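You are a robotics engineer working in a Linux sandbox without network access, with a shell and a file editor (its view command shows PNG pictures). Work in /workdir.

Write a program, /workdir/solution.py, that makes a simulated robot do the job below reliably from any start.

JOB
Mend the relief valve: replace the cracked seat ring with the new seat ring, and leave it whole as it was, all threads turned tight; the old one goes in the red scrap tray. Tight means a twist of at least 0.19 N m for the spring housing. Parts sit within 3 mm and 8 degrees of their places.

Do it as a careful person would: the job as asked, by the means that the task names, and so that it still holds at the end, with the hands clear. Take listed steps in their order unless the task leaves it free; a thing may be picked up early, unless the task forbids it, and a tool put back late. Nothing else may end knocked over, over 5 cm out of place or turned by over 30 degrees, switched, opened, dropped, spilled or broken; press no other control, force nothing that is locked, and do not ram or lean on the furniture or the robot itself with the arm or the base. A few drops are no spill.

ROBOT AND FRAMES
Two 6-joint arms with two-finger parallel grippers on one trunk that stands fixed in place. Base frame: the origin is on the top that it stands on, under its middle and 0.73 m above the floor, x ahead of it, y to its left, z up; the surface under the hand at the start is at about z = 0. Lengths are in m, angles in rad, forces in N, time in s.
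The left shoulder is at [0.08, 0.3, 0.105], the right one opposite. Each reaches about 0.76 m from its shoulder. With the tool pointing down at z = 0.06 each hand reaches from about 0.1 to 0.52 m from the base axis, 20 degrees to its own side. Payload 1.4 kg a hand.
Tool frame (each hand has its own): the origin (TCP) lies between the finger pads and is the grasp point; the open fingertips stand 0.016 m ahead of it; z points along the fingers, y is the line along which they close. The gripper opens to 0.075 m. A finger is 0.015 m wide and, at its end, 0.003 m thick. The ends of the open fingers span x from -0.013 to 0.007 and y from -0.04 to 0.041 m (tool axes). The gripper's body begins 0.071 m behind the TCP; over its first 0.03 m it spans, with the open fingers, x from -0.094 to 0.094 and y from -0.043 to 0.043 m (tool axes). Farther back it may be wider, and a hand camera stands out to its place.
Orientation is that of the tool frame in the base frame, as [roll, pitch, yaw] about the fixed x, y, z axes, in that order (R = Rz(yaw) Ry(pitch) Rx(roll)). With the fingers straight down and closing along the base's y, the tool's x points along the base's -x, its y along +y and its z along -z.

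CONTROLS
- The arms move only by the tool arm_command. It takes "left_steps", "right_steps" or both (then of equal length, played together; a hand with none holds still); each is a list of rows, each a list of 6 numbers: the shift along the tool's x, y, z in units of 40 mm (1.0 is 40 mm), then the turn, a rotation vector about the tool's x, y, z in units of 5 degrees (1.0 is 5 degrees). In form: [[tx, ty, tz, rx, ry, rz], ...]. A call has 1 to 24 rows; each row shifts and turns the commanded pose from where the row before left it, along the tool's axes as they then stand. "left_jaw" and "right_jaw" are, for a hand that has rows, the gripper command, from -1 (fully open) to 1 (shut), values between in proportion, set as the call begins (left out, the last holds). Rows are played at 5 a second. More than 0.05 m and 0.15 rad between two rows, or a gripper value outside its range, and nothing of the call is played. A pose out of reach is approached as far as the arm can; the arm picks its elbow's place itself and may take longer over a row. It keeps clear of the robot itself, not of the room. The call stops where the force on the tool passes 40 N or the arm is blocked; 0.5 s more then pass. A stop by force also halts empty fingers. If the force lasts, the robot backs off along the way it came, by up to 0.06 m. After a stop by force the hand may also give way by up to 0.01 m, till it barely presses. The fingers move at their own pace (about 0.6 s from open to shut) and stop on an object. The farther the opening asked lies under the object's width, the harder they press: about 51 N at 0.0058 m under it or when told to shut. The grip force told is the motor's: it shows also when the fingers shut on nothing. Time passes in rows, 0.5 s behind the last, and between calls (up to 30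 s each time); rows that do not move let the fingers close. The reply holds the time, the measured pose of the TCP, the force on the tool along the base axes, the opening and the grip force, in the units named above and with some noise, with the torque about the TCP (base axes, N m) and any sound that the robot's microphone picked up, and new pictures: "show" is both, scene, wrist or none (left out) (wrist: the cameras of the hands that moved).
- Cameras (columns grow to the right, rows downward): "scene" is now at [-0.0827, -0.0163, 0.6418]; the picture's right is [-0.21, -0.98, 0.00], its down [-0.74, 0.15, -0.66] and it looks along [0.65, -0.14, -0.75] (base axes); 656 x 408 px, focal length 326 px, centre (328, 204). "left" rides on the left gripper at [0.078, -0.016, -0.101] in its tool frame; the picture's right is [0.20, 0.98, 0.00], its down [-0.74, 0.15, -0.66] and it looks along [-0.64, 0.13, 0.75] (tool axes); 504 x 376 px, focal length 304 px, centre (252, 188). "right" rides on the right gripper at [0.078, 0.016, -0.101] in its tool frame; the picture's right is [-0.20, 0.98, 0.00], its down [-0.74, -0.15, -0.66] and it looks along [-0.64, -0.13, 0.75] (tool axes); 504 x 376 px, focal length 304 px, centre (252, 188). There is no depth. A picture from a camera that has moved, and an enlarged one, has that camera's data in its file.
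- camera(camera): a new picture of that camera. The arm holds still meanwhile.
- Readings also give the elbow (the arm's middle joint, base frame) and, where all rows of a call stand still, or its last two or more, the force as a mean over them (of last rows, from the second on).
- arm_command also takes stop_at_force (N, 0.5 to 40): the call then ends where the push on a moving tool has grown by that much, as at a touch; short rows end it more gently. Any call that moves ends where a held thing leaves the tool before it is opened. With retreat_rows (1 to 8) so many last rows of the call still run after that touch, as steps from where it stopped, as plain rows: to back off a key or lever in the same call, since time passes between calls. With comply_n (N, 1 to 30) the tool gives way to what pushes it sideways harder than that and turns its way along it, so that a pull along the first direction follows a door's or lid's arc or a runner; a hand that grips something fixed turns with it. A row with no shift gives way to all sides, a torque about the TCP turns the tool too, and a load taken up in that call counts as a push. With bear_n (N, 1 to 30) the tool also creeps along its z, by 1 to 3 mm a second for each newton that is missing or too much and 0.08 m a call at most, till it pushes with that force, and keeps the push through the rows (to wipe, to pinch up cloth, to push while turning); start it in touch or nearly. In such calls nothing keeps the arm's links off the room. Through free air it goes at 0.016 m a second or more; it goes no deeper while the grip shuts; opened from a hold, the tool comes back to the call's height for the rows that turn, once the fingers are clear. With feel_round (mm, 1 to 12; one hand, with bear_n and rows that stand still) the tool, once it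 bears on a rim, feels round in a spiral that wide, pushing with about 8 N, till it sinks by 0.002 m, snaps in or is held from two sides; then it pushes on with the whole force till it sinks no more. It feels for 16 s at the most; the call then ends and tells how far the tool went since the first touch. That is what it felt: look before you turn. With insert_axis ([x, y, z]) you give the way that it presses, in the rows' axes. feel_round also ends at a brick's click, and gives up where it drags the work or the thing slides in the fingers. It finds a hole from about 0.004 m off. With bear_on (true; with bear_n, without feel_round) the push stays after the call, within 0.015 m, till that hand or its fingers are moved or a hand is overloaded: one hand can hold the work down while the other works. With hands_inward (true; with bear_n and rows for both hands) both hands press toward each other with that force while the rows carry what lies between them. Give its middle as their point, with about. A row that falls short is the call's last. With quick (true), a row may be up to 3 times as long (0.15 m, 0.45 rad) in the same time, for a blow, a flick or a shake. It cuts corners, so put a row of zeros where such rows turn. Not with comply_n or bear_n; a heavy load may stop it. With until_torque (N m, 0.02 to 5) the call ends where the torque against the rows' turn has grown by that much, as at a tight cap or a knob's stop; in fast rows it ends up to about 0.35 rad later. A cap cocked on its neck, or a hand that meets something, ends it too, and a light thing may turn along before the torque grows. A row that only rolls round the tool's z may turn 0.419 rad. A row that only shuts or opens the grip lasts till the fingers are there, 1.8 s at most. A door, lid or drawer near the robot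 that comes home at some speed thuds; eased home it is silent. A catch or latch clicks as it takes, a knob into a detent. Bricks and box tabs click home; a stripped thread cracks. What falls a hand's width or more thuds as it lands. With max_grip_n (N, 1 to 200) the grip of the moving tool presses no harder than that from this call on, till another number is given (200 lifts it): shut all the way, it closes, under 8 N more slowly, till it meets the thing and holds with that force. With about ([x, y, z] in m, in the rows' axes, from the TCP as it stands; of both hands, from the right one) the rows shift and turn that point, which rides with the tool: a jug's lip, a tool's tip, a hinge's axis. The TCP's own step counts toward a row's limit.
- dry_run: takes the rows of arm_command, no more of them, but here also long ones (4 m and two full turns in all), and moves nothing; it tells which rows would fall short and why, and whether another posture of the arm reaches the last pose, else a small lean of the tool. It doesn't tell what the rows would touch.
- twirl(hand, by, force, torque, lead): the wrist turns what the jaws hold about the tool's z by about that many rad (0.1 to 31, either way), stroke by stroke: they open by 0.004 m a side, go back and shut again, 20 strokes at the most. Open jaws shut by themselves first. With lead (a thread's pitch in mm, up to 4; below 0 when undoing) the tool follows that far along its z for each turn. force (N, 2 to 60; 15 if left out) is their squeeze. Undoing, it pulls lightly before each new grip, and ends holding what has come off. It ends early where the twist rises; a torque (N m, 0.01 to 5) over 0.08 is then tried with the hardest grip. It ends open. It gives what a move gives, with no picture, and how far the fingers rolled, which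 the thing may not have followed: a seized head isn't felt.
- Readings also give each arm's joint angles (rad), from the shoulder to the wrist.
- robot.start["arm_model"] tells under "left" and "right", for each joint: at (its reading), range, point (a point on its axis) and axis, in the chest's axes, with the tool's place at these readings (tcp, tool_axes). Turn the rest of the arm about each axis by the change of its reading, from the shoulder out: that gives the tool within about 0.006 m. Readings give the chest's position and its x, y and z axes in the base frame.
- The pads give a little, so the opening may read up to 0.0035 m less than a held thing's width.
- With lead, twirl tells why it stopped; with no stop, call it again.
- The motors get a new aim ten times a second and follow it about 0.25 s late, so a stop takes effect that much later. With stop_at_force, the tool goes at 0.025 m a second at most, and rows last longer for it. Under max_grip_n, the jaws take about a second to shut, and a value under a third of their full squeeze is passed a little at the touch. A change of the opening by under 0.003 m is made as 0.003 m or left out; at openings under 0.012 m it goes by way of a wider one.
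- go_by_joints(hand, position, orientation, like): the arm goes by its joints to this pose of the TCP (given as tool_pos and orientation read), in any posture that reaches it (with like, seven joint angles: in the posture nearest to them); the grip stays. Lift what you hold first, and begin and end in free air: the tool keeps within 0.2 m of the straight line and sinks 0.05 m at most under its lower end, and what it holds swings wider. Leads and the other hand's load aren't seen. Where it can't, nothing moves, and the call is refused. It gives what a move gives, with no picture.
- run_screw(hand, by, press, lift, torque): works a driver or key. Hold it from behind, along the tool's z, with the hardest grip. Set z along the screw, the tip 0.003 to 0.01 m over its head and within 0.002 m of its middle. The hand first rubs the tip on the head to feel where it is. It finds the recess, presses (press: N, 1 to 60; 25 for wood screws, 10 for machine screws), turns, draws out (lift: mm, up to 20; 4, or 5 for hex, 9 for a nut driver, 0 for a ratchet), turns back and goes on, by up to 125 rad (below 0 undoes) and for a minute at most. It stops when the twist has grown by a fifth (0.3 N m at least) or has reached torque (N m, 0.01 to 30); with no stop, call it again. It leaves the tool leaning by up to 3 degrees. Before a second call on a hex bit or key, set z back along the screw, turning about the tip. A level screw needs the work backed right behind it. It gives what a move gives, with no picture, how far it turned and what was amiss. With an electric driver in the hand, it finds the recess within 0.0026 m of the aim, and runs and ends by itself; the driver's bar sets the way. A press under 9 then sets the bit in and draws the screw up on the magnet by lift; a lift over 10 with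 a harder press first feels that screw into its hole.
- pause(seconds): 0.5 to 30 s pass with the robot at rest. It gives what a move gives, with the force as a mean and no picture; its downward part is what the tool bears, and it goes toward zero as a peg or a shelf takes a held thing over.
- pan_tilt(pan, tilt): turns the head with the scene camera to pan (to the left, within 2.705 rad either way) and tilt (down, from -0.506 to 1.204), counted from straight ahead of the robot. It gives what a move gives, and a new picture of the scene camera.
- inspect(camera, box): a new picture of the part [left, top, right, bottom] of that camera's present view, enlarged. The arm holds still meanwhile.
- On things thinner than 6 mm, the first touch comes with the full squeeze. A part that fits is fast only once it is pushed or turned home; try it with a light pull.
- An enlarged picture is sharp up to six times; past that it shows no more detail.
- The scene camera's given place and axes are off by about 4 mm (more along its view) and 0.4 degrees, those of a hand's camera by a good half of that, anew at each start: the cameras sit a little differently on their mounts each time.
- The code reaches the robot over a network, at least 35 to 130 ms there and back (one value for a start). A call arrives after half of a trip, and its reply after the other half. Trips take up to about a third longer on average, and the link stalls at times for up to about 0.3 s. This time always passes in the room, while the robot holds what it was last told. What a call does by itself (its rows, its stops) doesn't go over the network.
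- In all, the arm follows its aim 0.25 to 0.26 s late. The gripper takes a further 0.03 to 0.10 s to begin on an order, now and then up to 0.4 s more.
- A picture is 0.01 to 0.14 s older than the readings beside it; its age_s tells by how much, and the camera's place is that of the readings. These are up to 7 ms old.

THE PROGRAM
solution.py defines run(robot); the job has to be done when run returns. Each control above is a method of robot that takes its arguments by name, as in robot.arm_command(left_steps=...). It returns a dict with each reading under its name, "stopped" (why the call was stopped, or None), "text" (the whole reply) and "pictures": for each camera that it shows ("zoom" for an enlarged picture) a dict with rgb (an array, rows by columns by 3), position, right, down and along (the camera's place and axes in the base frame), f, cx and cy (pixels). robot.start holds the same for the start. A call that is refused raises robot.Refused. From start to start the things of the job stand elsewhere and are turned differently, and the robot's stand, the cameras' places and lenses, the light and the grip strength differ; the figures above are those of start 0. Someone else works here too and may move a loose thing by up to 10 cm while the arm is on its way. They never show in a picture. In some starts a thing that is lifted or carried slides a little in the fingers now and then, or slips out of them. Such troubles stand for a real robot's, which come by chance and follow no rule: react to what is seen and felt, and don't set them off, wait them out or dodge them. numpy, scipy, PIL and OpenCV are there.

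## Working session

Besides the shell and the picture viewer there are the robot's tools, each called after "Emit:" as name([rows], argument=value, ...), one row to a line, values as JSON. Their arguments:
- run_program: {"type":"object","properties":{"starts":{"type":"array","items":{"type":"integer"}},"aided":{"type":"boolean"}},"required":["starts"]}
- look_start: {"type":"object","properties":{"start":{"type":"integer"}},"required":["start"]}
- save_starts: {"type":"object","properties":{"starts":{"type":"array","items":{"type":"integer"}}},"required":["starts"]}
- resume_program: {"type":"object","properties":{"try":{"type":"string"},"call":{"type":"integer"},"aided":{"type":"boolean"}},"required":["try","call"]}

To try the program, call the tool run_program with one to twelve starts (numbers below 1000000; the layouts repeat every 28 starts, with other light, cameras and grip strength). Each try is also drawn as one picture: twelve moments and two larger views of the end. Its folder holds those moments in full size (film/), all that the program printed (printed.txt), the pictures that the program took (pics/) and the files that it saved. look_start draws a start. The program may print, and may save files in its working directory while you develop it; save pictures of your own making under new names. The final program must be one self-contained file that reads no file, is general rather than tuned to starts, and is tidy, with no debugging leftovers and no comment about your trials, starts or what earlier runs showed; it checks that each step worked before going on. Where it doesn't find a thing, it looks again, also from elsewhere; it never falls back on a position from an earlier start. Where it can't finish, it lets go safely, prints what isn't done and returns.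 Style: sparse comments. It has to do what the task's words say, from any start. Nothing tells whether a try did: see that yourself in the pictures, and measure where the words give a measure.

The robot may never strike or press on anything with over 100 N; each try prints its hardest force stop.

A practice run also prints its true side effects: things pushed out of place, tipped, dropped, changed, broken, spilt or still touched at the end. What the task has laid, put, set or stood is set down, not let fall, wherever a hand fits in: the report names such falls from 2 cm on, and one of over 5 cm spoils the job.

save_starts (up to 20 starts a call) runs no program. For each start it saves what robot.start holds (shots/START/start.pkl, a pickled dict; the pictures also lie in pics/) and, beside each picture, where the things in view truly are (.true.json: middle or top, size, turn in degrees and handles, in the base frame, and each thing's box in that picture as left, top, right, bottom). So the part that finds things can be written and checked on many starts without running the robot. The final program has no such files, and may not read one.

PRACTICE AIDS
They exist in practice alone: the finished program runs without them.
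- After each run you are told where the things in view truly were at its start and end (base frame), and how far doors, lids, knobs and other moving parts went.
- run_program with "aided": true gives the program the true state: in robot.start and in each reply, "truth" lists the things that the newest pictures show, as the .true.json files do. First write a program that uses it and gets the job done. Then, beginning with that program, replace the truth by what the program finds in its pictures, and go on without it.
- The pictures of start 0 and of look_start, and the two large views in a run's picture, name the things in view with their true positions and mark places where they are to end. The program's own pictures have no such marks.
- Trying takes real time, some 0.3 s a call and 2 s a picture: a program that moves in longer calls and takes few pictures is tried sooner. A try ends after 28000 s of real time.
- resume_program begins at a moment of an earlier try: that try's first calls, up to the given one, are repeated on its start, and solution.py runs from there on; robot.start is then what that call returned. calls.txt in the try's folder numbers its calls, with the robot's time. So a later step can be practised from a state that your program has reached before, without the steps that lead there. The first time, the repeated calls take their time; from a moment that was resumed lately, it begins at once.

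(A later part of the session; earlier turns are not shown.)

```bash
cd /workdir; sed -n 330,640p job.py
```

```text
        self.stand_by(self.helper)
        self.calibrate(self.main, (-0.7, 0.7, 0.0))
        self.plan_strokes()

    def calibrate(self, hand, turns):
        def poses(heading, lean):
            return [tool(self.at_valve(0.02), heading, lean, (-0.05, 0, 0.19))]
        seen = 0
        for turn in (*turns, -0.4, 1.0):
            heading, lean, _ = self.choose(hand, self.at_valve(0), 0.35, poses, (0, -0.2, 0.2, 0.35), turn)
            self.travel(hand, poses(heading, lean)[0])
            view = hand.look(around(self.valve, 0.085, 0, 0.11))
            if hand.sight(view, CLOSED, self.valve):
                seen, self.label = seen + 1, self.label + label(view, raised(self.valve, SHOULDER))
            if seen == len(turns):
                return
        if not seen:
            raise Trouble(f"the {hand.name} camera does not find the valve")

    # Taking and letting go

    def grip(self, hand, part, pose):
        hand.rest()
        hand.jaws(0, part.force)
        hand.part, hand.held = part, inv(hand.pose) @ pose
        hand.held[1, 3] = 0
        self.handled.add(part.name)

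    def lift(self, hand):
        """Lifts the gripped part a little; if it does not come along as it was taken, it is let go where it lay."""
        self.see_held(hand, 0.001, 0.03)
        aside, _, ahead = apply(hand.held, hand.part.hold * UP) - hand.part.at
        if hand.holds() and max(abs(aside), ahead) < 0.005:
            start, taken, lay = hand.pose, hand.held, hand.carried
            hand.load = hand.part.weight
            if not hand.move(hand.reachable(raised(start, 0.014)), step=0.003) or not hand.holds():
                hand.jaws(0, hand.part.force)
            self.see_held(hand)
            risen, slid = hand.carried[2, 3] - lay[2, 3], twist(taken, hand.held)
            print("lift", "risen %.1f" % (risen * 1000), "slid", slid * 1000, "op %.1f" % (hand.opening * 1000))  #D
            steady = norm(slid[:3]) < 0.003 + 0.1 * hand.part.hold and norm(slid[3:]) < 0.15
            if hand.holds() and risen > 0.004 and steady:
                return True
            if hand.opening > 0.015:
                hand.move(raised(hand.pose, -risen if hand.holds() else start[2, 3] - hand.pose[2, 3]), step=0.003)
        self.release(hand)
        return False

    def release(self, hand, back=0.045):
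        opening, hand.part, hand.load = hand.part.opening, None, 0.0
        hand.rest()
        hand.jaws(opening)
        if back:
            self.go(hand, backed(hand.pose, back), step=0.012)

    def touch_down(self, hand, goal, farther=0.0):
        """Lowers the hand from just over the goal till what it holds is borne."""
        for depth in np.arange(0.007, 0.014 + farther, 0.006):
            self.go(hand, raised(goal, -depth), step=0.004)
            if hand.pose[2, 3] > goal[2, 3] - depth + 0.0035:
                break

    def close_in(self, hand, part, pose, goal):
        """Takes a part off the table, steering by the hand's camera; tells whether it came up."""
        self.travel(hand, backed(goal, 0.07), jaw=part.opening)
        for stage, doubt in enumerate((0.004, 0.002, 0.0015)):
            view = hand.look(around(pose, 0.025 + 3 * doubt, 0, part.height))
            spread = loose(doubt, 8 * doubt, 15 * doubt) if pose[2, 2] < 0.5 else loose([doubt, doubt, 0.0015])
            seen, support, knowledge = fit(view, part.shape, pose, spread, hand.fingers() + self.screens(part))
            if stage and knowledge is None:
                seen = pose
            elif support < (0.38 if stage else 0.5):
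                self.go(hand, backed(hand.pose, 0.02 * stage))
                return False
            pose, goal = seen, seen @ inv(pose) @ goal
            if stage < 2:
                self.go(hand, backed(goal, 0.028 * (1 - stage)), step=0.01)
        hand.inch(part.at, apply(goal, part.at), 0.0006 + 0.01 * part.hold)
        self.grip(hand, part, pose)
        return self.lift(hand)

    def pick_up(self, hand, part, turn):
        pose = self.find(part, self.cameras())
        if pose is None:
            raise Trouble(f"the {part.name} cannot be found")
        self.stand_by(hand)
        self.survey(part, pose)
        if pose[2, 2] < 0.5:
            self.stand_up(part, pose)
            return False
        if part is CASE:
            self.parked = pose

        def poses(heading, lean):
            T = grasp(part, pose[:3, 3], heading, lean)
            return [T, backed(T, 0.028), backed(T, 0.07), raised(T, 0.05 + part.hold)]

        def unseen(T):
            outline = around(pose, part.width / 2, 0, part.height)
            return np.any([screen(outline, (T @ hand.camera)[:3, 3]) for screen in self.screens(part)], 0).mean()
        lean, leans = (self.lean, (0,)) if part is CASE else (part.lean, (0, 0.15, -0.15, 0.3, 0.42))
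        heading, lean, _ = self.choose(hand, pose[:3, 3], lean, poses, leans, turn, unseen,
                                       opening=part.opening, skip=[part.name])
        return self.close_in(hand, part, pose, poses(heading, lean)[0])

    def tipping_ways(self, part, pose, rise, least):
        """Hands, grips and ways that take a fallen part to a free place and raise its axis by an angle."""
        middle, yaw = apply(pose, part.height / 2 * UP), np.arctan2(pose[1, 2], pose[0, 2])
        flat, options = tipped(part, middle, yaw), []
        hands = [hand for hand in self.hands if not hand.part]
        for slant, hand, side in product((0.68, 0.5) if rise else (0.5, 0.25, 0, -0.35, 0.68), hands, (1, -1)):
            goal = pose @ inv(flat) @ tool(apply(flat, part.hold * UP), yaw + np.pi * (side > 0), side * slant, part.at)
            if self.merit(hand, [goal, backed(goal, 0.035), backed(goal, 0.07)], opening=part.opening) > least:
                places = self.free_places(hand, middle if rise else self.at_valve(0))
                for (spot, score), turn in product(places, np.arange(-8, 9) / 3):
                    askew = abs(np.arccos(np.cos(yaw + turn - hand.bearing(spot))) - 2.3)
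                    awkward = 0 if rise else askew + 4 * abs(norm(spot[:2] - hand.base) - 0.33)
                    options.append((0.1 * abs(turn) - 40 * score + awkward, hand, goal, spot, turn))
        for _, hand, goal, spot, turn in sorted(options, key=lambda option: option[0]):
            way = [tipped(part, middle + share * (spot - middle), yaw + share * turn, share * rise, 0.04)
                   for share in np.linspace(0, 1, 9)]
            way.append(tipped(part, spot, yaw + turn, rise))
            ends = np.vstack([apply(place, [[0, 0, 0], [0, 0, part.height]]) for place in way[2:]])
            if (norm(ends[:, :2] - self.valve[:2, 3], axis=1).min() > 0.05
                    and self.merit(hand, way[::-1] @ inv(pose) @ goal, opening=part.opening) > least):
                yield hand, goal, way

    def plan_righting(self, part, pose):
        """A way to stand a fallen part up, or else to lay it so that there is one. A ring tips the last bit itself."""
        full = np.pi / 2 if part.height > part.width else 1.0
        for least, rise in ((1.2, full), (0.3, full), (1.2, 0), (0.3, 0), *product((-0.6, -1.6), (full, 0))):
            for hand, goal, way in islice(self.tipping_ways(part, pose, rise, least), 0, 24, 4):
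                if rise or any(self.tipping_ways(part, way[-1], full, max(least, -0.6))):
                    print("righting", least, hand.name, "lean", goal[:3, 2], "to", way[-1][:3, 2:].T)  #D
                    return hand, goal, way
        raise Trouble(f"the {part.name} lies where no hand can take it")

    def stand_up(self, part, pose):
        self.parked = None if part is CASE else self.parked
        hand, goal, way = self.plan_righting(fallen(part), pose)
        with suppress(Slipped):
            if self.close_in(hand, fallen(part), pose, goal):
                for T in way[:-1] @ inv(hand.held):
                    self.go(hand, T, step=0.012)
                    self.see_held(hand)
                for gap in (0.02, 0.008):
                    self.go(hand, self.laid(hand, raised(way[-1], gap)), step=0.008)
                    self.see_held(hand)
                self.touch_down(hand, self.laid(hand, way[-1]))
        if hand.part:
            self.release(hand)
        self.stand_by(hand)

    def take_from_valve(self, hand, part):
        foot = self.at_valve(part.z)

        def poses(heading, lean):
            T = grasp(part, foot, heading, lean)
            return [T, raised(T, 0.035), backed(T, 0.05)]
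        self.survey()
        heading, lean, _ = self.choose(hand, foot, part.lean, poses, (0, 0.15, -0.15), opening=0.05, skip=["valve"])
        goal, _, before = poses(heading, lean)
        self.travel(hand, before, jaw=0.05)
        if part is POPPET and self.see_seated(hand, part) is None:
            self.fitted.remove(part)
            return False
        for stop in (raised(goal, 0.004), goal):
            self.sight_boss(hand)
            self.go(hand, stop)
        hand.inch(part.at, foot + part.hold * UP, 0.0006)
        for _ in range(3):
            self.grip(hand, part, frame(foot))
            if hand.opening < part.width + part.play:
                break
            self.release(hand, back=0)
            hand.sink(part.at, -0.0018)
        else:
            return False
        if hand.opening < 0.018:
            self.fitted.remove(part)
        self.sight_boss(hand)
        hand.held = inv(hand.pose) @ frame(foot)
        return self.lift(hand)

    def fetch(self, hand, part):
        for turn in (0, 0, -0.8, 0.8, 0, -1.4, 1.4, 0):
            if part not in self.fitted:
                self.stand_by(hand)
                if self.pick_up(hand, part, turn):
                    self.parked = None if part is CASE else self.parked
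                    return
            elif self.unscrew(hand) if part is CASE else self.take_from_valve(hand, part):
                self.fitted.remove(part)
                return
        raise Trouble(f"the {part.name} cannot be got hold of")

    def may_be_on_valve(self, part):
        if part is not CASE:
            return part is POPPET or self.find(part, [self.scene]) is None
        guesses = [frame(self.at_valve(z)) for z in (THREAD_START, 0.068, 0.082)]
        view = self.scene(around(self.valve, 0.05, 0.03, 0.19))
        seen, support = best_fit(view, HOUSING, guesses, loose([0.002, 0.002, 0.004], 0.04))
        self.foot = seen[2, 3] if seen[2, 3] > THREAD_START + 0.003 else THREAD_START
        return support > 0.6

    def put_back(self, hand):
        """Lowers what is left of the poppet's stack in the fingers, onto the rest if that is on the valve."""
        hand.part, miss = POPPET._replace(width=hand.opening), self.at_valve(self.valve_top) - hand.carried[:3, 3]
        with suppress(Slipped):
            if norm(miss[:2]) < 0.02:
                self.touch_down(hand, nudged(hand.pose, miss * [1, 1, 0]), max(-miss[2], 0))
            else:
                self.set_down(hand)

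    def transfer(self, hand, part, put, arrived=lambda: False):
        """Puts a part where it belongs; if it is lost on the way, it is sought and taken again."""
        for _ in range(6):
            if hand.part is not part:
                self.fetch(hand, part)
            try:
                return put(hand)
            except Slipped as slip:
                print(slip)
            if hand.part is POPPET and hand.opening > 0.015:
                self.put_back(hand)
            if hand.part:
                self.release(hand, back=0)
            for arm in (hand, self.helper) if part is CASE else (hand,):
                self.stand_by(arm)
            if self.may_be_on_valve(part):
                self.fitted.append(part)
            if arrived():
                return
        raise Trouble(f"the {part.name} keeps slipping")

    def centre(self, hand, point, gap, within, observe):
        """Brings the held part to where the shoulder alone would lower it by the gap onto a point."""
        for _ in range(4):
            observe(hand)
            at = hand.held[:3, 3]
            slope = hand.point_slopes(at)[:, 1]
            target = point + gap * slope / slope[2]
            print("miss", (hand.carried[:3, 3] - target) * 1000)  #D
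            if norm((hand.carried[:3, 3] - target)[:2]) < within:
                break
            hand.inch(at, target, 0.6 * within)
            self.check(hand)

    def let_down(self, hand, foot, gap, within, observe):
        """Lowers the held part's foot to a point of the valve's axis; where it catches, aims to the other side."""
        aim = foot
        for extra in (0, 0.003, 0.003, 0.003, 0.003, 0.003, 0.003):
            q = hand.solve(self.upright(hand, aim), hand.q)[0]
            q[1] += (gap + extra) / hand.point_slopes(hand.held[:3, 3])[2, 1]
            self.go(hand, hand.forward(q)[0], step=0.006)
            if hand.adrift:
                hand.set_aim()
            self.centre(hand, aim, gap, within, observe)
            misses = []
            for lower in (hand.sink, hand.stir):
                lower(hand.held[:3, 3], hand.carried[2, 3] - foot[2] + 0.005)
                self.check(hand)
                observe(hand)
                misses.append(hand.carried[:3, 3] - foot)
                print("down", 0.003 * (len(misses) - 1), misses[-1] * 1000)  #D
                if misses[-1][2] < 0.002:
                    return
            aside = misses[0] * [1, 1, 0]
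            aim = aim - aside * min(0.4 + 0.0006 / norm(aside), 0.002 / norm(aside))
        raise Trouble(f"the {hand.part.name} does not go into its place")

    # The spring housing

    def on_housing(self, foot, heading):
        return grasp(CASE, self.at_valve(foot), heading, self.lean)

    def plan_strokes(self):
        """Finds the lean and the range of headings over which the main hand can turn the housing."""
        hand = self.main

        def poses(heading, lean):
            return [grasp(CASE, self.at_valve(z), heading, lean) for z in (SHOULDER, 0.15)]
        self.middle, self.lean, _ = self.choose(hand, self.at_valve(0), CASE.lean, poses, (0, 0.1, 0.2), skip=["valve"])
        self.sweep = []
        for way in (-1, 1):
            heading, q = self.middle, None
            for _ in range(32):
                T = self.on_housing(THREAD_START, heading + way * 0.05)
                q, margin = hand.solve(T, q)
                if margin < 0.09 or self.room(hand, T, skip=["valve"]) < 0.01:
                    break
                heading += way * 0.05
            self.sweep.append(heading)

    def swing(self, hand, heading, rise=0.0, turn=0.13, **options):
        """Swings the hand round the valve's axis; tells whether the twist stopped it."""
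        shares = np.linspace(0, 1, int(abs(heading - self.heading) / turn) + 2)[1:]
        goals = [self.on_housing(self.foot + rise * s, self.heading + (heading - self.heading) * s) for s in shares]
        hand.move(*goals, turn=1.0, **options)
        stopped, axis = hand.reply["stopped"] or "", hand.pose[:3, 1]
        if stopped and "torque" not in stopped and "left the tool" not in stopped:
            raise Trouble(f"the {hand.name} arm was stopped: {stopped}")
        self.heading = self.middle + (np.arctan2(-axis[0], axis[1]) - self.middle + np.pi) % (2 * np.pi) - np.pi
        return "torque" in stopped

    def take_hold(self, hand, heading):
        hand.jaws(CASE.opening)
        self.swing(hand, heading)
        hand.settle(self.on_housing(self.foot, heading), 0.002)

    def foot_after(self, turn):
```

```bash
cd /workdir; sed -n 640,909p job.py
```

```text
    def foot_after(self, turn):
        return np.clip(self.foot + PITCH * turn, SHOULDER, THREAD_START)

    def stroke(self, hand, start, end, force, **options):
        """One turn of the housing along its thread; tells whether the twist stopped it."""
        self.take_hold(hand, start)
        hand.jaws(0, force)
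        if abs(hand.opening - CASE.width) > 0.004:
            raise Trouble("the fingers miss the spring housing")
        resisted = self.swing(hand, end, self.foot_after(end - start) - self.foot, **options)
        self.foot = self.foot_after(self.heading - start)
        print("stroke %.2f -> %.2f (%.2f)" % (start, self.heading, end), "Mz", hand.reply[hand.name + "_moment"][2], "op %.1f" % (hand.opening * 1000))  #D
        return resisted

    def reach_housing(self, hand):
        self.heading = self.middle
        goal = self.on_housing(self.foot, self.middle)
        self.travel(hand, backed(goal, 0.05), jaw=CASE.opening)
        hand.sight(hand.look(around(self.valve, 0.08, 0, 0.14)), BODY.topped(HOUSING, self.foot), self.valve)
        self.go(hand, goal)

    def unscrew(self, hand):
        low, high = self.sweep
        self.reach_housing(hand)
        while self.thread > 0.1:
            self.stroke(hand, low, min(high, low + self.thread), CASE.force)
            self.thread -= min(high - low, self.thread)
        self.take_hold(hand, self.middle)
        self.grip(hand, CASE, frame(self.at_valve(self.foot)))
        if self.lift(hand):
            return True
        self.thread = high - low if self.foot <= THREAD_START else 0.0
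        return False

    def laid(self, hand, place):
        """The tool pose that brings the held part's foot and axis to those of a place, with the least roll."""
        axes = hand.carried[:3, :3]
        return frame(place[:3, 3], rot(np.cross(axes[:, 2], place[:3, 2])) @ axes) @ inv(hand.held)

    def upright(self, hand, foot):
        return self.laid(hand, frame(foot))

    def set_down(self, hand):
        """Stands the held part on a free place of the table, and tells where."""
        part = hand.part

        def poses(heading, lean):
            return [grasp(part, spot + z * UP, heading, lean) for z in (0, 0.13)]
        options = []
        for spot, score in self.free_places(hand, self.at_valve(0)):
            heading, _, merit = self.choose(hand, spot, hand.lean, poses)
            options.append((score + 0.015 * merit, spot, heading))
        _, spot, heading = max(options, key=lambda option: option[0])
        self.travel(hand, grasp(part, spot + 0.03 * UP, heading, hand.lean))
        self.see_held(hand)
        self.go(hand, self.upright(hand, spot + 0.008 * UP), step=0.008)
        self.touch_down(hand, self.upright(hand, spot))
        place = frame(hand.carried[:3, 3] * [1, 1, 0])
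        self.release(hand)
        return place

    def draw_off(self, hand):
        """Raises the housing along the valve's axis till it is clear of the poppet's tip."""
        for foot in (0.085, 0.115, 0.15):
            if foot > hand.carried[2, 3]:
                self.go(hand, self.upright(hand, self.at_valve(foot)), step=0.008)
        self.see_held(hand)
        if hand.carried[2, 3] < 0.146:
            self.go(hand, hand.reachable(self.upright(hand, self.at_valve(0.152))), step=0.008)

    def park_housing(self, hand):
        if norm(hand.carried[:2, 3] - self.valve[:2, 3]) < 0.02:
            self.draw_off(hand)
        place = self.set_down(hand)
        view = hand.look(around(place, 0.04, 0, 0.1))
        self.parked, support, _ = fit(view, HOUSING, place, loose(0.003), hand.fingers())
        if support < 0.55:
            raise Slipped("the spring housing does not stand where it was set down")
        self.stand_by(hand)

    def watch_housing(self, hand):
        """Finds the held housing with the helper's camera, measured from the valve."""
        watcher, pose = self.helper, hand.carried
        watcher.sight(watcher.look(around(self.valve, 0.065, 0, 0.06)), BOSS, self.valve, self.blockers())
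        view = watcher.look(around(pose, 0.026, -0.003, 0.064))
        for spread in (loose([0.002, 0.002, 0.004], 0.015), loose(0.006, 0.06)):
            seen, support, _ = fit(view, HOUSING, pose, spread, hand.fingers() + watcher.fingers())
            print("housing at", (seen[:3, 3] - self.at_valve(0)) * 1000, seen[:2, 2] * 1000)  #D
            if support > 0.65:
                hand.held = inv(hand.pose) @ seen
                return

    def hold_over_valve(self, hand, heading):
        above = self.on_housing(0.16, heading)
        self.go(hand, hand.reachable(raised(above, max(0.16 - apply(above, hand.held[:3, 3])[2], 0))))
        self.see_held(hand)

    def label_error(self, hand):
        """How far the held housing has to turn to face as it did at first."""
        seen = label(hand.look(around(hand.carried, 0.03, 0.02, 0.06)), hand.carried)
        return np.radians(max(range(-90, 90), key=lambda degrees: (np.roll(seen, degrees, 1) * self.label).sum()))

    def put_housing_on(self, hand):
        watcher = self.helper

        def poses(heading, lean):
            return [tool(self.at_valve(0.08), heading, lean, (-0.106, 0, 0.118))]
        self.go(hand, hand.reachable(raised(hand.pose, self.clear_height(hand) - hand.pose[2, 3])))
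        self.see_held(hand)
        self.hold_over_valve(hand, self.middle)
        print("label %.0f" % np.degrees(self.label_error(hand)))  #D
        self.hold_over_valve(hand, self.middle + np.clip(self.label_error(hand), -0.7, 0.7))
        print("label now %.0f" % np.degrees(self.label_error(hand)))  #D
        heading, lean, _ = self.choose(watcher, self.at_valve(0), 0.6, poses, (0, 0.1, -0.1), sinking=0.17)
        self.travel(watcher, poses(heading, lean)[0], jaw=0.075)
        self.watch_housing(hand)
        for foot, gap, within in HOUSING_STAGES:
            self.let_down(hand, self.at_valve(foot), gap, within, self.watch_housing)
        self.release(hand, back=0)
        self.fitted.append(CASE)
        self.foot = THREAD_START
        self.stand_by(watcher)

    def tighten(self, hand):
        """Turns the housing slowly and hard; tells whether it stands up to the full twist twice running."""
        start = self.middle + 0.3
        return all(self.stroke(hand, start, start - 0.6, 45, turn=0.02, until_torque=TIGHT) for _ in range(2))

    def screw_on(self):
        hand, (low, high) = self.main, self.sweep
        self.reach_housing(hand)
        for _ in range(int(6 * 2 * np.pi / (high - low)) + 2):
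            if self.stroke(hand, high, low, 15, until_torque=SNUG) and self.tighten(hand):
                break
        else:
            raise Trouble("the spring housing does not come tight")
        hand.jaws(CASE.opening)
        self.go(hand, backed(hand.pose, 0.06))
        self.stand_by(hand)
        view = self.scene(around(self.valve, 0.095, 0, 0.15))
        body = fit(view, BODY, self.valve, loose(0.001))[0]
        seen, support, _ = fit(view, HOUSING, raised(body, SHOULDER + 0.002), loose([0, 0, 0.003]))
        print("final foot %.1f" % ((seen[2, 3] - body[2, 3]) * 1000))  #D
        if support > 0.6 and seen[2, 3] - body[2, 3] > SHOULDER + 0.003:
            raise Trouble("the spring housing has stuck before it was home")

    # The inner parts

    def hold_poppet(self, hand):
        self.go(hand, raised(hand.pose, 0.03), step=0.008)
        self.confirm(hand)
        self.stand_by(hand, hand.lean)

    def ring_in_tray(self):
        bench = Bench(self.scene())
        tray = bench.tray()
        for spot in bench.rings(~bench.red, bench.red, 0.004):
            if tray is not None and (np.abs(apply(inv(tray), spot[:3, 3]))[:2] < [0.06, 0.045]).all():
                return True
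        return False

    def find_tray(self):
        for pan in (0, -0.6, 0.6):
            self.turn_head(self.gaze[0] + pan, self.gaze[1])
            tray = Bench(self.lens).tray()
            if tray is not None:
                self.turn_head(*self.gaze)
                return tray[:3, 3]
        raise Trouble("the red scrap tray is not in sight")

    def scrap(self, hand):
        def poses(heading, lean):
            return [grasp(OLD, self.tray + z * UP, heading, lean) for z in (0.047, 0.072)]
        for _ in range(3):
            heading, lean, _ = self.choose(hand, self.tray, OLD.lean, poses, (0, 0.15, 0.3), opening=OLD.opening)
            self.travel(hand, poses(heading, lean)[1])
            seen = Bench(hand.look()).tray()
            if seen is not None and norm(seen[:3, 3] - self.tray) < 0.02:
                break
            self.stand_by(hand)
            self.tray = self.find_tray()
        else:
            self.travel(hand, poses(heading, lean)[1])
        goal = grasp(OLD, self.tray + 0.004 * UP, heading, lean)
        self.go(hand, raised(goal, 0.012))
        self.touch_down(hand, goal)
        self.release(hand, back=0)
        self.stand_by(hand)
        if not self.ring_in_tray() and self.find(OLD, [self.scene]) is not None:
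            self.tray = self.find_tray()
            raise Slipped("the cracked seat ring lies beside the tray")
        print("in tray", self.ring_in_tray())  #D

    def watch_seat(self, hand):
        self.sight_boss(hand)
        self.see_held(hand, 0.001, 0.02)

    def seat(self, hand):
        """Sets the held part on the valve's axis, and sees that it stays there."""
        part, foot = hand.part, self.at_valve(hand.part.z)

        def poses(heading, lean):
            return [grasp(part, foot + z * UP, heading, lean) for z in (0.03, 0.005)]
        heading, lean, _ = self.choose(hand, foot, hand.lean, poses, opening=0.05, skip=["valve"])
        self.travel(hand, poses(heading, lean)[0])
        self.see_held(hand)
        self.sight_boss(hand)
        self.let_down(hand, foot, 0.0085, 0.0008, self.watch_seat)
        self.release(hand)
        miss = self.see_seated(hand, part)
        if miss is None or norm(miss[:3]) > 0.003 or norm(miss[3:]) > 0.14:
            raise Slipped(f"the {part.name} does not sit right")
        self.fitted.append(part)
        self.stand_by(hand)

    # The job

    def remove_housing(self):
        self.transfer(self.main, CASE, self.park_housing)

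    def remove_poppet(self):
        self.transfer(self.helper, POPPET, self.hold_poppet)

    def scrap_old_ring(self):
        self.tray = self.find_tray()
        self.transfer(self.main, OLD, self.scrap, self.ring_in_tray)

    def fit_new_ring(self):
        self.transfer(self.main, NEW, self.seat)

    def fit_poppet(self):
        self.transfer(self.helper, POPPET, self.seat)

    def fit_housing(self):
        self.transfer(self.main, CASE, self.put_housing_on, lambda: CASE in self.fitted and self.foot == THREAD_START)

    def give_up(self):
        """Sets down what the hands hold, and takes them clear."""
        for hand in (self.main, self.helper):
            with suppress(Trouble, self.robot.Refused):
                if hand.part:
                    self.set_down(hand)
            with suppress(Trouble, self.robot.Refused):
                hand.part, hand.load = None, 0.0
                hand.rest()
                hand.jaws(0.075)
                self.stand_by(hand)


STEPS = ((Repair.prepare, "find the valve"),
         (Repair.remove_housing, "take the spring housing off"),
         (Repair.remove_poppet, "lift the poppet and spring out"),
         (Repair.scrap_old_ring, "put the cracked seat ring in the scrap tray"),
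         (Repair.fit_new_ring, "fit the new seat ring"),
         (Repair.fit_poppet, "put the poppet and spring back"),
         (Repair.fit_housing, "put the spring housing back"),
         (Repair.screw_on, "turn the spring housing tight"))


def run(robot):
    repair = Repair(robot)
    for done, (step, _) in enumerate(STEPS):
        try:
            step(repair)
        except (Trouble, robot.Refused, np.linalg.LinAlgError) as trouble:
            if done:
                repair.give_up()
            print(f"Stopped: {trouble}. Not done: {'; '.join(text for _, text in STEPS[done:])}.")
            return
    print("The relief valve is mended.")
```

```bash
cd /workdir; cat vision.py
```

```text
from motion import *

# How the colour changes where an edge is crossed inward
ANY, MAT, BRASS, RED, WHITE, DARK = range(6)
CUES = np.array([[0, 0, 0], [-1, 1, 0], [0.3, 0.3, -0.7], [0.8, -0.8, 0], [0.5, -0.5, 0.6], [-0.2] * 3], np.float32)


class View:
    def __init__(self, picture):
        axes = np.column_stack([picture[k] for k in ("right", "down", "along")])
        self.pose = frame(picture["position"], Rotation.from_matrix(axes).as_matrix())
        self.f, self.centre = picture["f"], np.array([picture["cx"], picture["cy"]]) - 0.5
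        self.rgb = np.asarray(picture["rgb"], np.float32)
        self.size = np.array(self.rgb.shape[1::-1])

    @property
    def eye(self):
        return self.pose[:3, 3]

    def project(self, points):
        local = (points - self.eye) @ self.pose[:3, :3]
        return self.centre + self.f * local[..., :2] / np.maximum(local[..., 2:], 1e-3)

    def shows(self, pixels, margin=2):
        return ((pixels >= margin) & (pixels <= self.size - 1 - margin)).all(-1)


def hidden(points, eye, solids):
    """Which points a stack of coaxial cylinders (radius, low, high) hides from the eye."""
    out = np.zeros(len(points), bool)
    ray = eye - points
    for radius, low, high in solids:
        ends = (np.array([low + 2e-4, high - 2e-4]) - points[:, 2:]) / (ray[:, 2:] + 1e-9)
        first, last = np.clip(ends.min(1), 0, 1), np.clip(ends.max(1), 0, 1)
        nearest = np.clip(-(points[:, :2] * ray[:, :2]).sum(1) / (ray[:, :2] ** 2).sum(1), first, last)
        gap = np.linalg.norm(points[:, :2] + nearest[:, None] * ray[:, :2], axis=1)
        out |= (last > first) & (gap < radius - 2e-4)
    return out


class Shape:
    """A turned part as seen: its edges as points, tangents, inward directions and colour cues."""

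    def __init__(self, solids=(), walls=(), rims=(), lines=None):
        self.solids, self.walls, self.rims, self.lines = list(solids), list(walls), list(rims), lines

    def topped(self, other, z):
        return Shape(self.solids + [(r, a + z, b + z) for r, a, b in other.solids],
                     self.walls + [(r, a + z, b + z, cue) for r, a, b, cue in other.walls],
                     self.rims + [(r, a + z, *rest) for r, a, *rest in other.rims], self.lines)

    def either_way(self, height):
        """The shape as seen from the end that is nearer to the eye."""
        def lines(eye):
            flip, lift = (np.ones(3), 0) if eye[2] > height / 2 else (np.array([1, 1, -1]), height * UP)
            points, tangents, inward, cues = self.edges(eye * flip + lift)
            yield points * flip + lift, tangents * flip, inward * flip, cues
        return Shape(self.solids, lines=lines)

    def edges(self, eye):
        parts = list(self.lines(eye)) if self.lines else []
        facing, distance = np.arctan2(eye[1], eye[0]), np.hypot(*eye[:2])
        for radius, low, high, cue in self.walls:
            for side in (-1, 1):
                angle = facing + side * np.arccos(min(radius / distance, 1.0))
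                out = np.array([np.cos(angle), np.sin(angle), 0])
                heights = np.linspace(low, high, int((high - low) / 0.0015) + 3)[1:-1, None]
                parts.append((radius * out + heights * UP, UP, -out, cue))
        for radius, z, inward, span, cue in self.rims:
            angles = facing + np.radians(np.linspace(*span, int(radius * (span[1] - span[0]) / 0.09) + 2))
            out = np.column_stack([np.cos(angles), np.sin(angles), 0 * angles])
            parts.append((radius * out + z * UP, np.cross(UP, out), inward[0] * out + inward[1] * UP, cue))
        points, tangents, inward = (np.vstack([np.broadcast_to(p[k], p[0].shape) for p in parts]) for k in range(3))
        cues = np.concatenate([np.full(len(p[0]), p[3]) for p in parts])
        seen = ~hidden(points, eye, self.solids)
        return points[seen], tangents[seen], inward[seen], cues[seen]


def plate_outline(eye):
    bevel = 0.002
    half = PLATE_HALF - bevel
    for axis in (0, 1):
        for side in (-1, 1):
            out, along = side * np.eye(3)[axis], np.eye(3)[1 - axis]
            near = eye @ out > half[axis] + bevel
            core = half[axis] * out + (0.006 + (-1 if near else 1) * half[2]) * UP
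            normal = np.cross(along, eye - core)
            normal *= np.sign(normal @ (out - UP if near else out + UP)) / np.linalg.norm(normal)
            spots = np.linspace(-1, 1, 40)[:, None] * (half[1 - axis] - 0.003)
            yield core + bevel * normal + spots * along, along, normal, MAT


PLATE_HALF = np.array([0.045, 0.06, 0.006])
NEAR, ALL, FAR = (-75, 75), (-178, 178), (95, 265)
IN, OUT, ABOVE, BELOW = (-1, 0), (1, 0), (0, 1), (0, -1)


class Outline:
    """The edges of a shape at a pose, as one view should show them."""

    def __init__(self, view, shape, pose, blockers=()):
        inverse = np.linalg.inv(pose)
        points, tangents, inward, cues = shape.edges(apply(inverse, view.eye))
        points, tangents, inward = apply(pose, points), tangents @ pose[:3, :3].T, inward @ pose[:3, :3].T
        pixels = view.project(points)
        keep = view.shows(pixels)
        for blocker in blockers:
            keep &= ~blocker(points, view.eye)
        points, tangents, inward, self.cues, self.pixels = (a[keep] for a in (points, tangents, inward, cues, pixels))
        slopes = np.stack([view.project(points + 1e-5 * e) - self.pixels for e in np.eye(3)], -1) / 1e-5
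        along = np.einsum("nij,nj->ni", slopes, tangents)
        self.along = along / (np.linalg.norm(along, axis=1, keepdims=True) + 1e-9)
        across = self.along[:, ::-1] * [1, -1]
        self.across = across * np.where(np.einsum("ni,nij,nj->n", across, slopes, inward) < 0, -1, 1)[:, None]
        lever = points - pose[:3, 3]
        self.shift, self.slide = (np.hstack([g, np.cross(lever, g)]) for g in (
            np.einsum("ni,nij->nj", d, slopes) for d in (self.across, self.along)))
        self.view = view

    def response(self, cell, reach, width):
        """Edge strength on a small grid round each point; the first axis runs across the edge."""
        rgb = cv2.GaussianBlur(self.view.rgb, (0, 0), max(0.6 * cell, 0.7))
        a, b = np.arange(-reach - 1, reach + 2) * cell, np.arange(-width, width + 1) * cell
        at = (self.pixels[:, None, None] + a[:, None, None] * self.across[:, None, None]
              + b[:, None] * self.along[:, None, None]).astype(np.float32)
        flat = at.reshape(len(at), -1, 2)
        patch = cv2.remap(rgb, flat, None, cv2.INTER_LINEAR, borderMode=cv2.BORDER_REPLICATE).reshape(*at.shape[:3], 3)
        step = (patch[:, 2:] - patch[:, :-2]) * (110 / self.view.rgb.mean())
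        signed = np.maximum(np.einsum("nabc,nc->nab", step, CUES[self.cues]), 0)
        return np.where((self.cues == ANY)[:, None, None], 0.4 * np.linalg.norm(step, axis=-1), signed)


def search(view, shape, pose, spread, blockers=()):
    """Rough pose, from random trials within the spread (a matrix of twists, one a column)."""
    rng = np.random.default_rng(0)
    for scale in (1.0, 0.35):
        outline = Outline(view, shape, pose, blockers)
        if len(outline.cues) < 12:
            break
        shift, slide = outline.shift @ spread * scale, outline.slide @ spread * scale
        cell = max(np.median(np.sqrt((shift ** 2 + slide ** 2).sum(1))) * 2.4 / 22, 0.8)
        strength = outline.response(cell, 22, 22)
        strength = strength / (strength + 12) * np.where(outline.cues == ANY, 0.4, 1.0)[:, None, None]
        index = np.arange(len(shift))[:, None]
        trials = rng.normal(size=(spread.shape[1], 4000))
        for blur, jitter in ((1.6, 0.25), (1.2, 0.15), (0.8, 0.08), (0.5, 0.04), (0.5, 0)):
            field = gaussian_filter(strength, (0, blur, 0))
            a, b = (np.clip(np.rint(g @ trials / cell).astype(int) + 22, 0, 44) for g in (shift, slide))
            score = field[index, a, b].mean(0) - 0.003 * (trials ** 2).sum(0)
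            best = trials[:, np.argsort(-score)[:40]]
            trials = np.hstack([best, np.repeat(best, 40, 1) + jitter * rng.normal(size=(len(best), 1600))])
        pose = nudged(pose, spread @ best[:, 0] * scale)
    return pose


def refine(view, shape, pose, prior, spread, blockers=()):
    """Pose fitted to the nearest edges, and the share of the outline that lies on one."""
    unspread = np.linalg.pinv(spread)
    for widths in ((2.5, 1.8), (1.5, 1.0), (1.0, 0.8, 0.8)):
        outline = Outline(view, shape, pose, blockers)
        if len(outline.cues) < 12:
            return pose, 0.0, None
        strength, shift = outline.response(1.0, 8, 1).mean(2), outline.shift @ spread
        before, peak, after = strength[:, :-2], strength[:, 1:-1], strength[:, 2:]
        vertex = 0.5 * (after - before) / np.maximum(2 * peak - before - after, 1e-6)
        spots = np.arange(-7, 8) + np.clip(vertex, -0.5, 0.5)
        worth = (peak > before) * (peak >= after) * peak ** 2 / (peak ** 2 + 25)
        strayed = unspread @ twist(prior, pose)
        step = np.zeros(spread.shape[1])
        for width in widths:
            for _ in range(3):
                pull = worth * np.exp(-0.5 * ((spots - (shift @ step)[:, None]) / width) ** 2)
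                weight = pull.sum(1) / (pull.sum(1) + 0.15)
                goal = (pull * spots).sum(1) / (pull.sum(1) + 1e-9)
                pulled = shift.T * weight / 2.0 ** 2
                step = np.linalg.solve(pulled @ shift + np.eye(len(step)), pulled @ goal - strayed)
        pose = nudged(pose, spread @ step)
    return pose, float((pull.sum(1) > 0.2).mean()), (outline.shift.T * weight / 2.0 ** 2) @ outline.shift


def loose(shift, tilt=0.0, turn=0.0):
    sizes = np.r_[np.broadcast_to(shift, 3), tilt, tilt, turn]
    return np.diag(sizes)[:, sizes > 0]


def fit(view, shape, pose, spread, blockers=()):
    return refine(view, shape, search(view, shape, pose, spread, blockers), pose, spread, blockers)


def ring_shape(cue):
    return Shape(solids=[(0.0124, 0, 0.0115)], walls=[(0.01255, 0.001, 0.011, cue)],
                 rims=[(0.01255, 0.0007, ABOVE, NEAR, cue), (0.0123, 0.012, IN, FAR, ANY),
                       (0.0072, 0.012, OUT, NEAR, ANY), (0.0066, 0.0117, OUT, FAR, ANY)])


BODY = Shape(solids=[(0.0212, 0.012, 0.049)], walls=[(0.0213, 0.040, 0.049, BRASS)], lines=plate_outline)
BOSS = BODY.topped(Shape(solids=[(0.016, 0.05, 0.062)], walls=[(0.01696, 0.052, 0.060, ANY)],
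                         rims=[(0.02144, 0.04927, ABOVE, NEAR, ANY), (0.01665, 0.05, ABOVE, NEAR, ANY),
                               (0.01613, 0.062, IN, ALL, ANY)]), 0)
HOUSING = Shape(solids=[(0.0211, 0, 0.012), (0.0202, 0.012, 0.067), (0.022, 0.067, 0.087)],
                walls=[(0.02125, 0.001, 0.011, BRASS), (0.02033, 0.018, 0.029, BRASS), (0.02075, 0.032, 0.051, RED),
                       (0.02033, 0.054, 0.061, BRASS), (0.0223, 0.069, 0.086, BRASS)],
                rims=[(0.0207, 0.0306, ABOVE, NEAR, RED), (0.0207, 0.0524, BELOW, NEAR, RED),
                      (0.020, 0.0913, IN, (115, 245), BRASS)])
TOPPLED = HOUSING.topped(Shape(rims=[(0.0213, 0.0003, ABOVE, NEAR, BRASS), (0.0213, 0.0003, IN, FAR, BRASS),
                                     (0.0200, 0.0913, BELOW, NEAR, BRASS)]), 0)
STACK = Shape(solids=[(0.0139, 0, 0.0064), (0.0128, 0.007, 0.0124), (0.011, 0.013, 0.048), (0.0128, 0.048, 0.054),
                      (0.0066, 0.054, 0.0625)],
              walls=[(0.014, 0.0005, 0.006, ANY), (0.0129, 0.0075, 0.012, BRASS), (0.0129, 0.048, 0.054, DARK),
                     (0.00675, 0.054, 0.0625, DARK)],
              rims=[(0.014, -0.0002, ABOVE, NEAR, ANY), (0.014, 0.0064, BELOW, NEAR, ANY),
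                    (0.0129, 0.00704, ABOVE, NEAR, BRASS), (0.0129, 0.0124, BELOW, NEAR, ANY)])
NEW_RING, OLD_RING = ring_shape(WHITE), ring_shape(ANY)
PLATE, SHOULDER, SEAT, SEAT_TOP, THREAD_START, LABEL = 0.012, 0.05, 0.062, 0.074, 0.056, 0.0415
CLOSED = BODY.topped(HOUSING, SHOULDER)

FINGER_EDGES = np.array([[[5, 0, 15.7], [-4.8, 0, 15.2]], [[-5.5, 0, 14.8], [-13.5, 0, 6.5]],
                         [[5.6, 3, 15.5], [5.55, 5.5, 1.8]], [[5.55, 5.5, 1.8], [3.8, 8.5, -7.1]]]) / 1000


def finger_shape(opening):
    def lines(_):
        for side in (-1, 1):
            for k, (a, b) in enumerate((FINGER_EDGES + [0, opening / 2, 0]) * [1, side, 1]):
                yield np.linspace(a, b, 14)[1:-1], b - a, np.array([0, side if k < 2 else -side, 0]), DARK
    return Shape(lines=lines)


FINGER_HULL = np.array([[5, 0, 16], [-5, 0, 15.5], [5.6, 3, 16], [-5, 3, 15.5], [14, 3, -62], [14, 25, -62],
                        [-55, 0, -40], [-55, 0, -62], [-30, 25, -62]]) / 1000
PALM = np.array([[x, y, z] for x in (-0.05, 0.018) for y in (-0.08, 0.08) for z in (-0.09, -0.071)])


def convex_blocker(corners):
    planes = ConvexHull(corners).equations

    def blocks(points, eye):
        height, slope = points @ planes[:, :3].T + planes[:, 3], (eye - points) @ planes[:, :3].T + 1e-12
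        cross = -height / slope
        return np.where(slope < 0, cross, 0).max(1) < np.where(slope > 0, cross, 1).min(1)
    return blocks


def shape_blocker(shape, pose):
    return lambda points, eye: hidden(apply(inv(pose), points), apply(inv(pose), eye), shape.solids)


def around(pose, radius, low, high):
    return apply(pose, [[*radius * toward(angle), z] for angle in np.arange(8) * np.pi / 4 for z in (low, high)])


def label(view, pose):
    """The print on the housing's label by degrees round its axis, as far as it shows. It repeats after half a turn."""
    middle, out = apply(pose, LABEL * UP), np.array([rot(np.radians(bearing) * UP)[:, 0] for bearing in range(360)])
    points = middle + 0.0207 * out + np.linspace(-0.007, 0.007, 15)[:, None, None] * UP
    ink = cv2.remap(view.rgb[..., 1], view.project(points).astype(np.float32), None, cv2.INTER_LINEAR)
    facing = out @ (view.eye - middle) > 0.5 * norm((view.eye - middle)[:2])
    return ((ink - ink[:, facing].mean()) * facing).reshape(15, 2, 180).sum(1)


def take(robot, camera, lens, points=None):
    """A picture, enlarged round the given points."""
    if points is None:
        return View(robot.camera(camera=camera)["pictures"][camera])
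    pixels = lens.project(points)
    low, high = np.clip(pixels.min(0), 0, lens.size), np.clip(pixels.max(0), 0, lens.size)
    size = lens.size * max(((high - low) / lens.size).max(), 1 / 6)
    low = np.clip((low + high - size) / 2, 0, lens.size - size)
    high = low + size
    return View(robot.inspect(camera=camera, box=[int(v) for v in (*low, *high)])["pictures"]["zoom"])


class Hand(Arm):
    """An arm with its camera; each sight of the valve corrects the model of the arm."""

    def __init__(self, robot, name):
        super().__init__(robot, name)
        self.lens = View(robot.start["pictures"][name])
        self.mount = self.camera = inv(self.pose) @ self.lens.pose
        self.doubt = np.diag(np.r_[[0.03] * 6, 0.005, 0.005, 0.002] ** 2)
        self.sighted, self.part, self.held = self.q, None, None

    @property
    def carried(self):
        return self.pose @ self.held

    @property
    def lean(self):
        """The lean of the tool at which the held part is upright."""
        return np.arccos(-self.held[2, 2])

    def holds(self):
        return abs(self.opening - self.part.width) < self.part.play

    def look(self, points=None):
        self.lens.pose = self.pose @ self.camera
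        view = take(self.robot, self.name, self.lens, points)
        self.agree(view.pose @ inv(self.mount))
        view.pose = self.pose @ self.camera
        return view

    def fingers(self):
        hull = FINGER_HULL + [0, self.opening / 2, 0]
        return [convex_blocker(apply(self.pose, corners)) for corners in (hull, hull * [1, -1, 1], PALM)]

    def find_fingers(self):
        reach = self.opening / 2 + 0.015
        view = self.look(apply(self.pose, [[0.008, y, z] for y in (-reach, reach) for z in (-0.015, 0.028)]))
        seen, support, _ = fit(view, finger_shape(self.opening), self.pose, loose(0.003))
        if support > 0.6:
            self.camera = inv(seen) @ view.pose
        return support > 0.6

    def slopes(self, point):
        T, J = self.forward(self.q)
        return np.block([[J[:3] + np.cross(J[3:].T, point - T[:3, 3]).T, np.eye(3)], [J[3:], np.zeros((3, 3))]])

    def sight(self, view, shape, pose, blockers=()):
        """Corrects the arm's model, and the view with it, from a thing whose pose is known."""
        drift = 0.002 + 0.004 * min(np.abs(self.q - self.sighted).max(), 1.0)
        doubt = self.doubt + np.diag(np.r_[[drift] * 6, [0.0005] * 3] ** 2)
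        G = self.slopes(pose[:3, 3])
        spread = np.linalg.cholesky(G @ doubt @ G.T)
        seen, support, knowledge = fit(view, shape, pose, spread, [*self.fingers(), *blockers])
        if support < 0.55:
            return False
        true = pose @ inv(seen) @ self.pose
        H = self.slopes(true[:3, 3])
        for _ in range(3):
            step = doubt @ H.T @ np.linalg.solve(H @ doubt @ H.T, twist(self.pose, true))
            self.offsets, self.shift = self.offsets + step[:6], self.shift + step[6:]
        self.doubt, self.sighted = inv(inv(doubt) + G.T @ knowledge @ G), self.q
        view.pose = self.pose @ self.camera
        return True


class Bench:
    """One view of the table, sorted by colour and laid out flat."""
    CELL, CORNER = 0.002, np.array([-0.02, -0.62])
    PLACES = np.stack(np.mgrid[:360, :700], -1) * CELL + CORNER

    def __init__(self, view):
        self.view = view
        rgb = cv2.GaussianBlur(view.rgb, (0, 0), 0.8) + 6
        green = (rgb[..., 1] > 1.07 * rgb[..., 0]) & (rgb[..., 1] > 1.04 * rgb[..., 2]) & (rgb[..., 1] > 50)
        mat = np.median(rgb[green], 0) if green.mean() > 0.01 else rgb.mean() * np.array([0.9, 1.1, 0.92])
        tone = np.log(rgb / mat)
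        light = tone[..., 1]
        warm, cool = tone[..., 0] - light, tone[..., 2] - light
        self.mat = (np.abs(warm) < 0.075) & (np.abs(cool) < 0.09) & (light > -0.9) & (light < 0.35)
        self.red = (warm > 0.75) & (cool > -0.35)
        self.ruddy = (warm > 0.55) & (cool > -0.45)
        self.brass = (warm > 0.1) & (cool < -0.25)
        self.pale = (warm > 0.09) & (warm < 0.35) & (cool > -0.1) & (light > -0.1)
        self.blue = cool - warm > 0.45
        self.black = (rgb.max(-1) < 0.5 * rgb.mean()) & ~self.blue
        self.brown = (warm > 0.35) & (warm < 0.8) & (cool > -0.3) & (light < -0.25)

    def flat(self, mask, z, nearer=0.0):
        to_eye = self.view.eye[:2] - self.PLACES
        places = self.PLACES + nearer * to_eye / (norm(to_eye, axis=-1, keepdims=True) + 1e-9)
        pixels = self.view.project(np.dstack([places, np.full(places.shape[:2], z)]))
        return cv2.remap(mask.astype(np.float32), pixels.astype(np.float32), None, cv2.INTER_LINEAR)

    def share(self, layer, inner, outer):
        n = int(outer / self.CELL)
        distance = np.hypot(*np.mgrid[-n:n + 1, -n:n + 1]) * self.CELL
        kernel = ((distance >= inner) & (distance <= outer)).astype(np.float32)
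        return cv2.filter2D(layer, -1, kernel / kernel.sum())

    def peaks(self, score, least, z):
        for _ in range(4):
            best = np.unravel_index(score.argmax(), score.shape)
            if score[best] < least:
                return
            yield frame([*self.PLACES[best], z])
            score = score * (norm(self.PLACES - self.PLACES[best], axis=-1) > 0.03)

    def housings(self, z):
        foot, top = (self.flat(self.brass, z + height) for height in (0.008, 0.088))
        cap = np.maximum(self.share(top, 0.008, 0.02) - self.share(top, 0.028, 0.04), 0)
        label = self.share(self.flat(self.ruddy, z + LABEL, 0.02), 0, 0.008)
        return self.peaks(self.share(foot, 0, 0.014) * cap * (0.3 + label), 0.03, z)

    def labels(self):
        red, brass = self.flat(self.ruddy, 0.035), self.flat(self.brass, 0.035)
        between = self.share(brass, 0.016, 0.034) - self.share(brass, 0.06, 0.07)
        return self.peaks(self.share(red, 0, 0.012) * np.clip(between, 0, 0.4), 0.03, 0)

    def rings(self, colour, ground, z=0.0, within=True):
        ring, ground = self.flat(colour, z + 0.009), self.flat(ground, z + 0.006)
        score = self.share(ring, 0.006, 0.013) - self.share(ring, 0.02, 0.026)
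        return self.peaks(score * self.share(ground, 0.02, 0.03) * within, 0.1, z)

    def springs(self):
        return self.peaks(self.share(self.flat(self.blue, 0.035), 0, 0.014), 0.3, 0.005)

    def tray(self):
        red = self.flat(self.red, 0.035) * self.flat(self.red, 0.002)
        evidence = red - np.maximum(self.flat(self.mat, 0.035), self.flat(self.mat, 0.002))
        grid, best = np.stack(np.mgrid[-42:43, -42:43], -1) * self.CELL, (0.25, None)
        for yaw in np.arange(18) * np.pi / 18:
            kernel = (np.abs(grid @ rot(yaw * UP)[:2, :2]) < [0.065, 0.05]).all(-1).astype(np.float32)
            score = cv2.filter2D(evidence, -1, kernel / kernel.sum())
            if score.max() > best[0]:
                best = score.max(), frame([*self.PLACES[score > score.max() - 0.005].mean(0), 0], rot(yaw * UP))
        return best[1]
```

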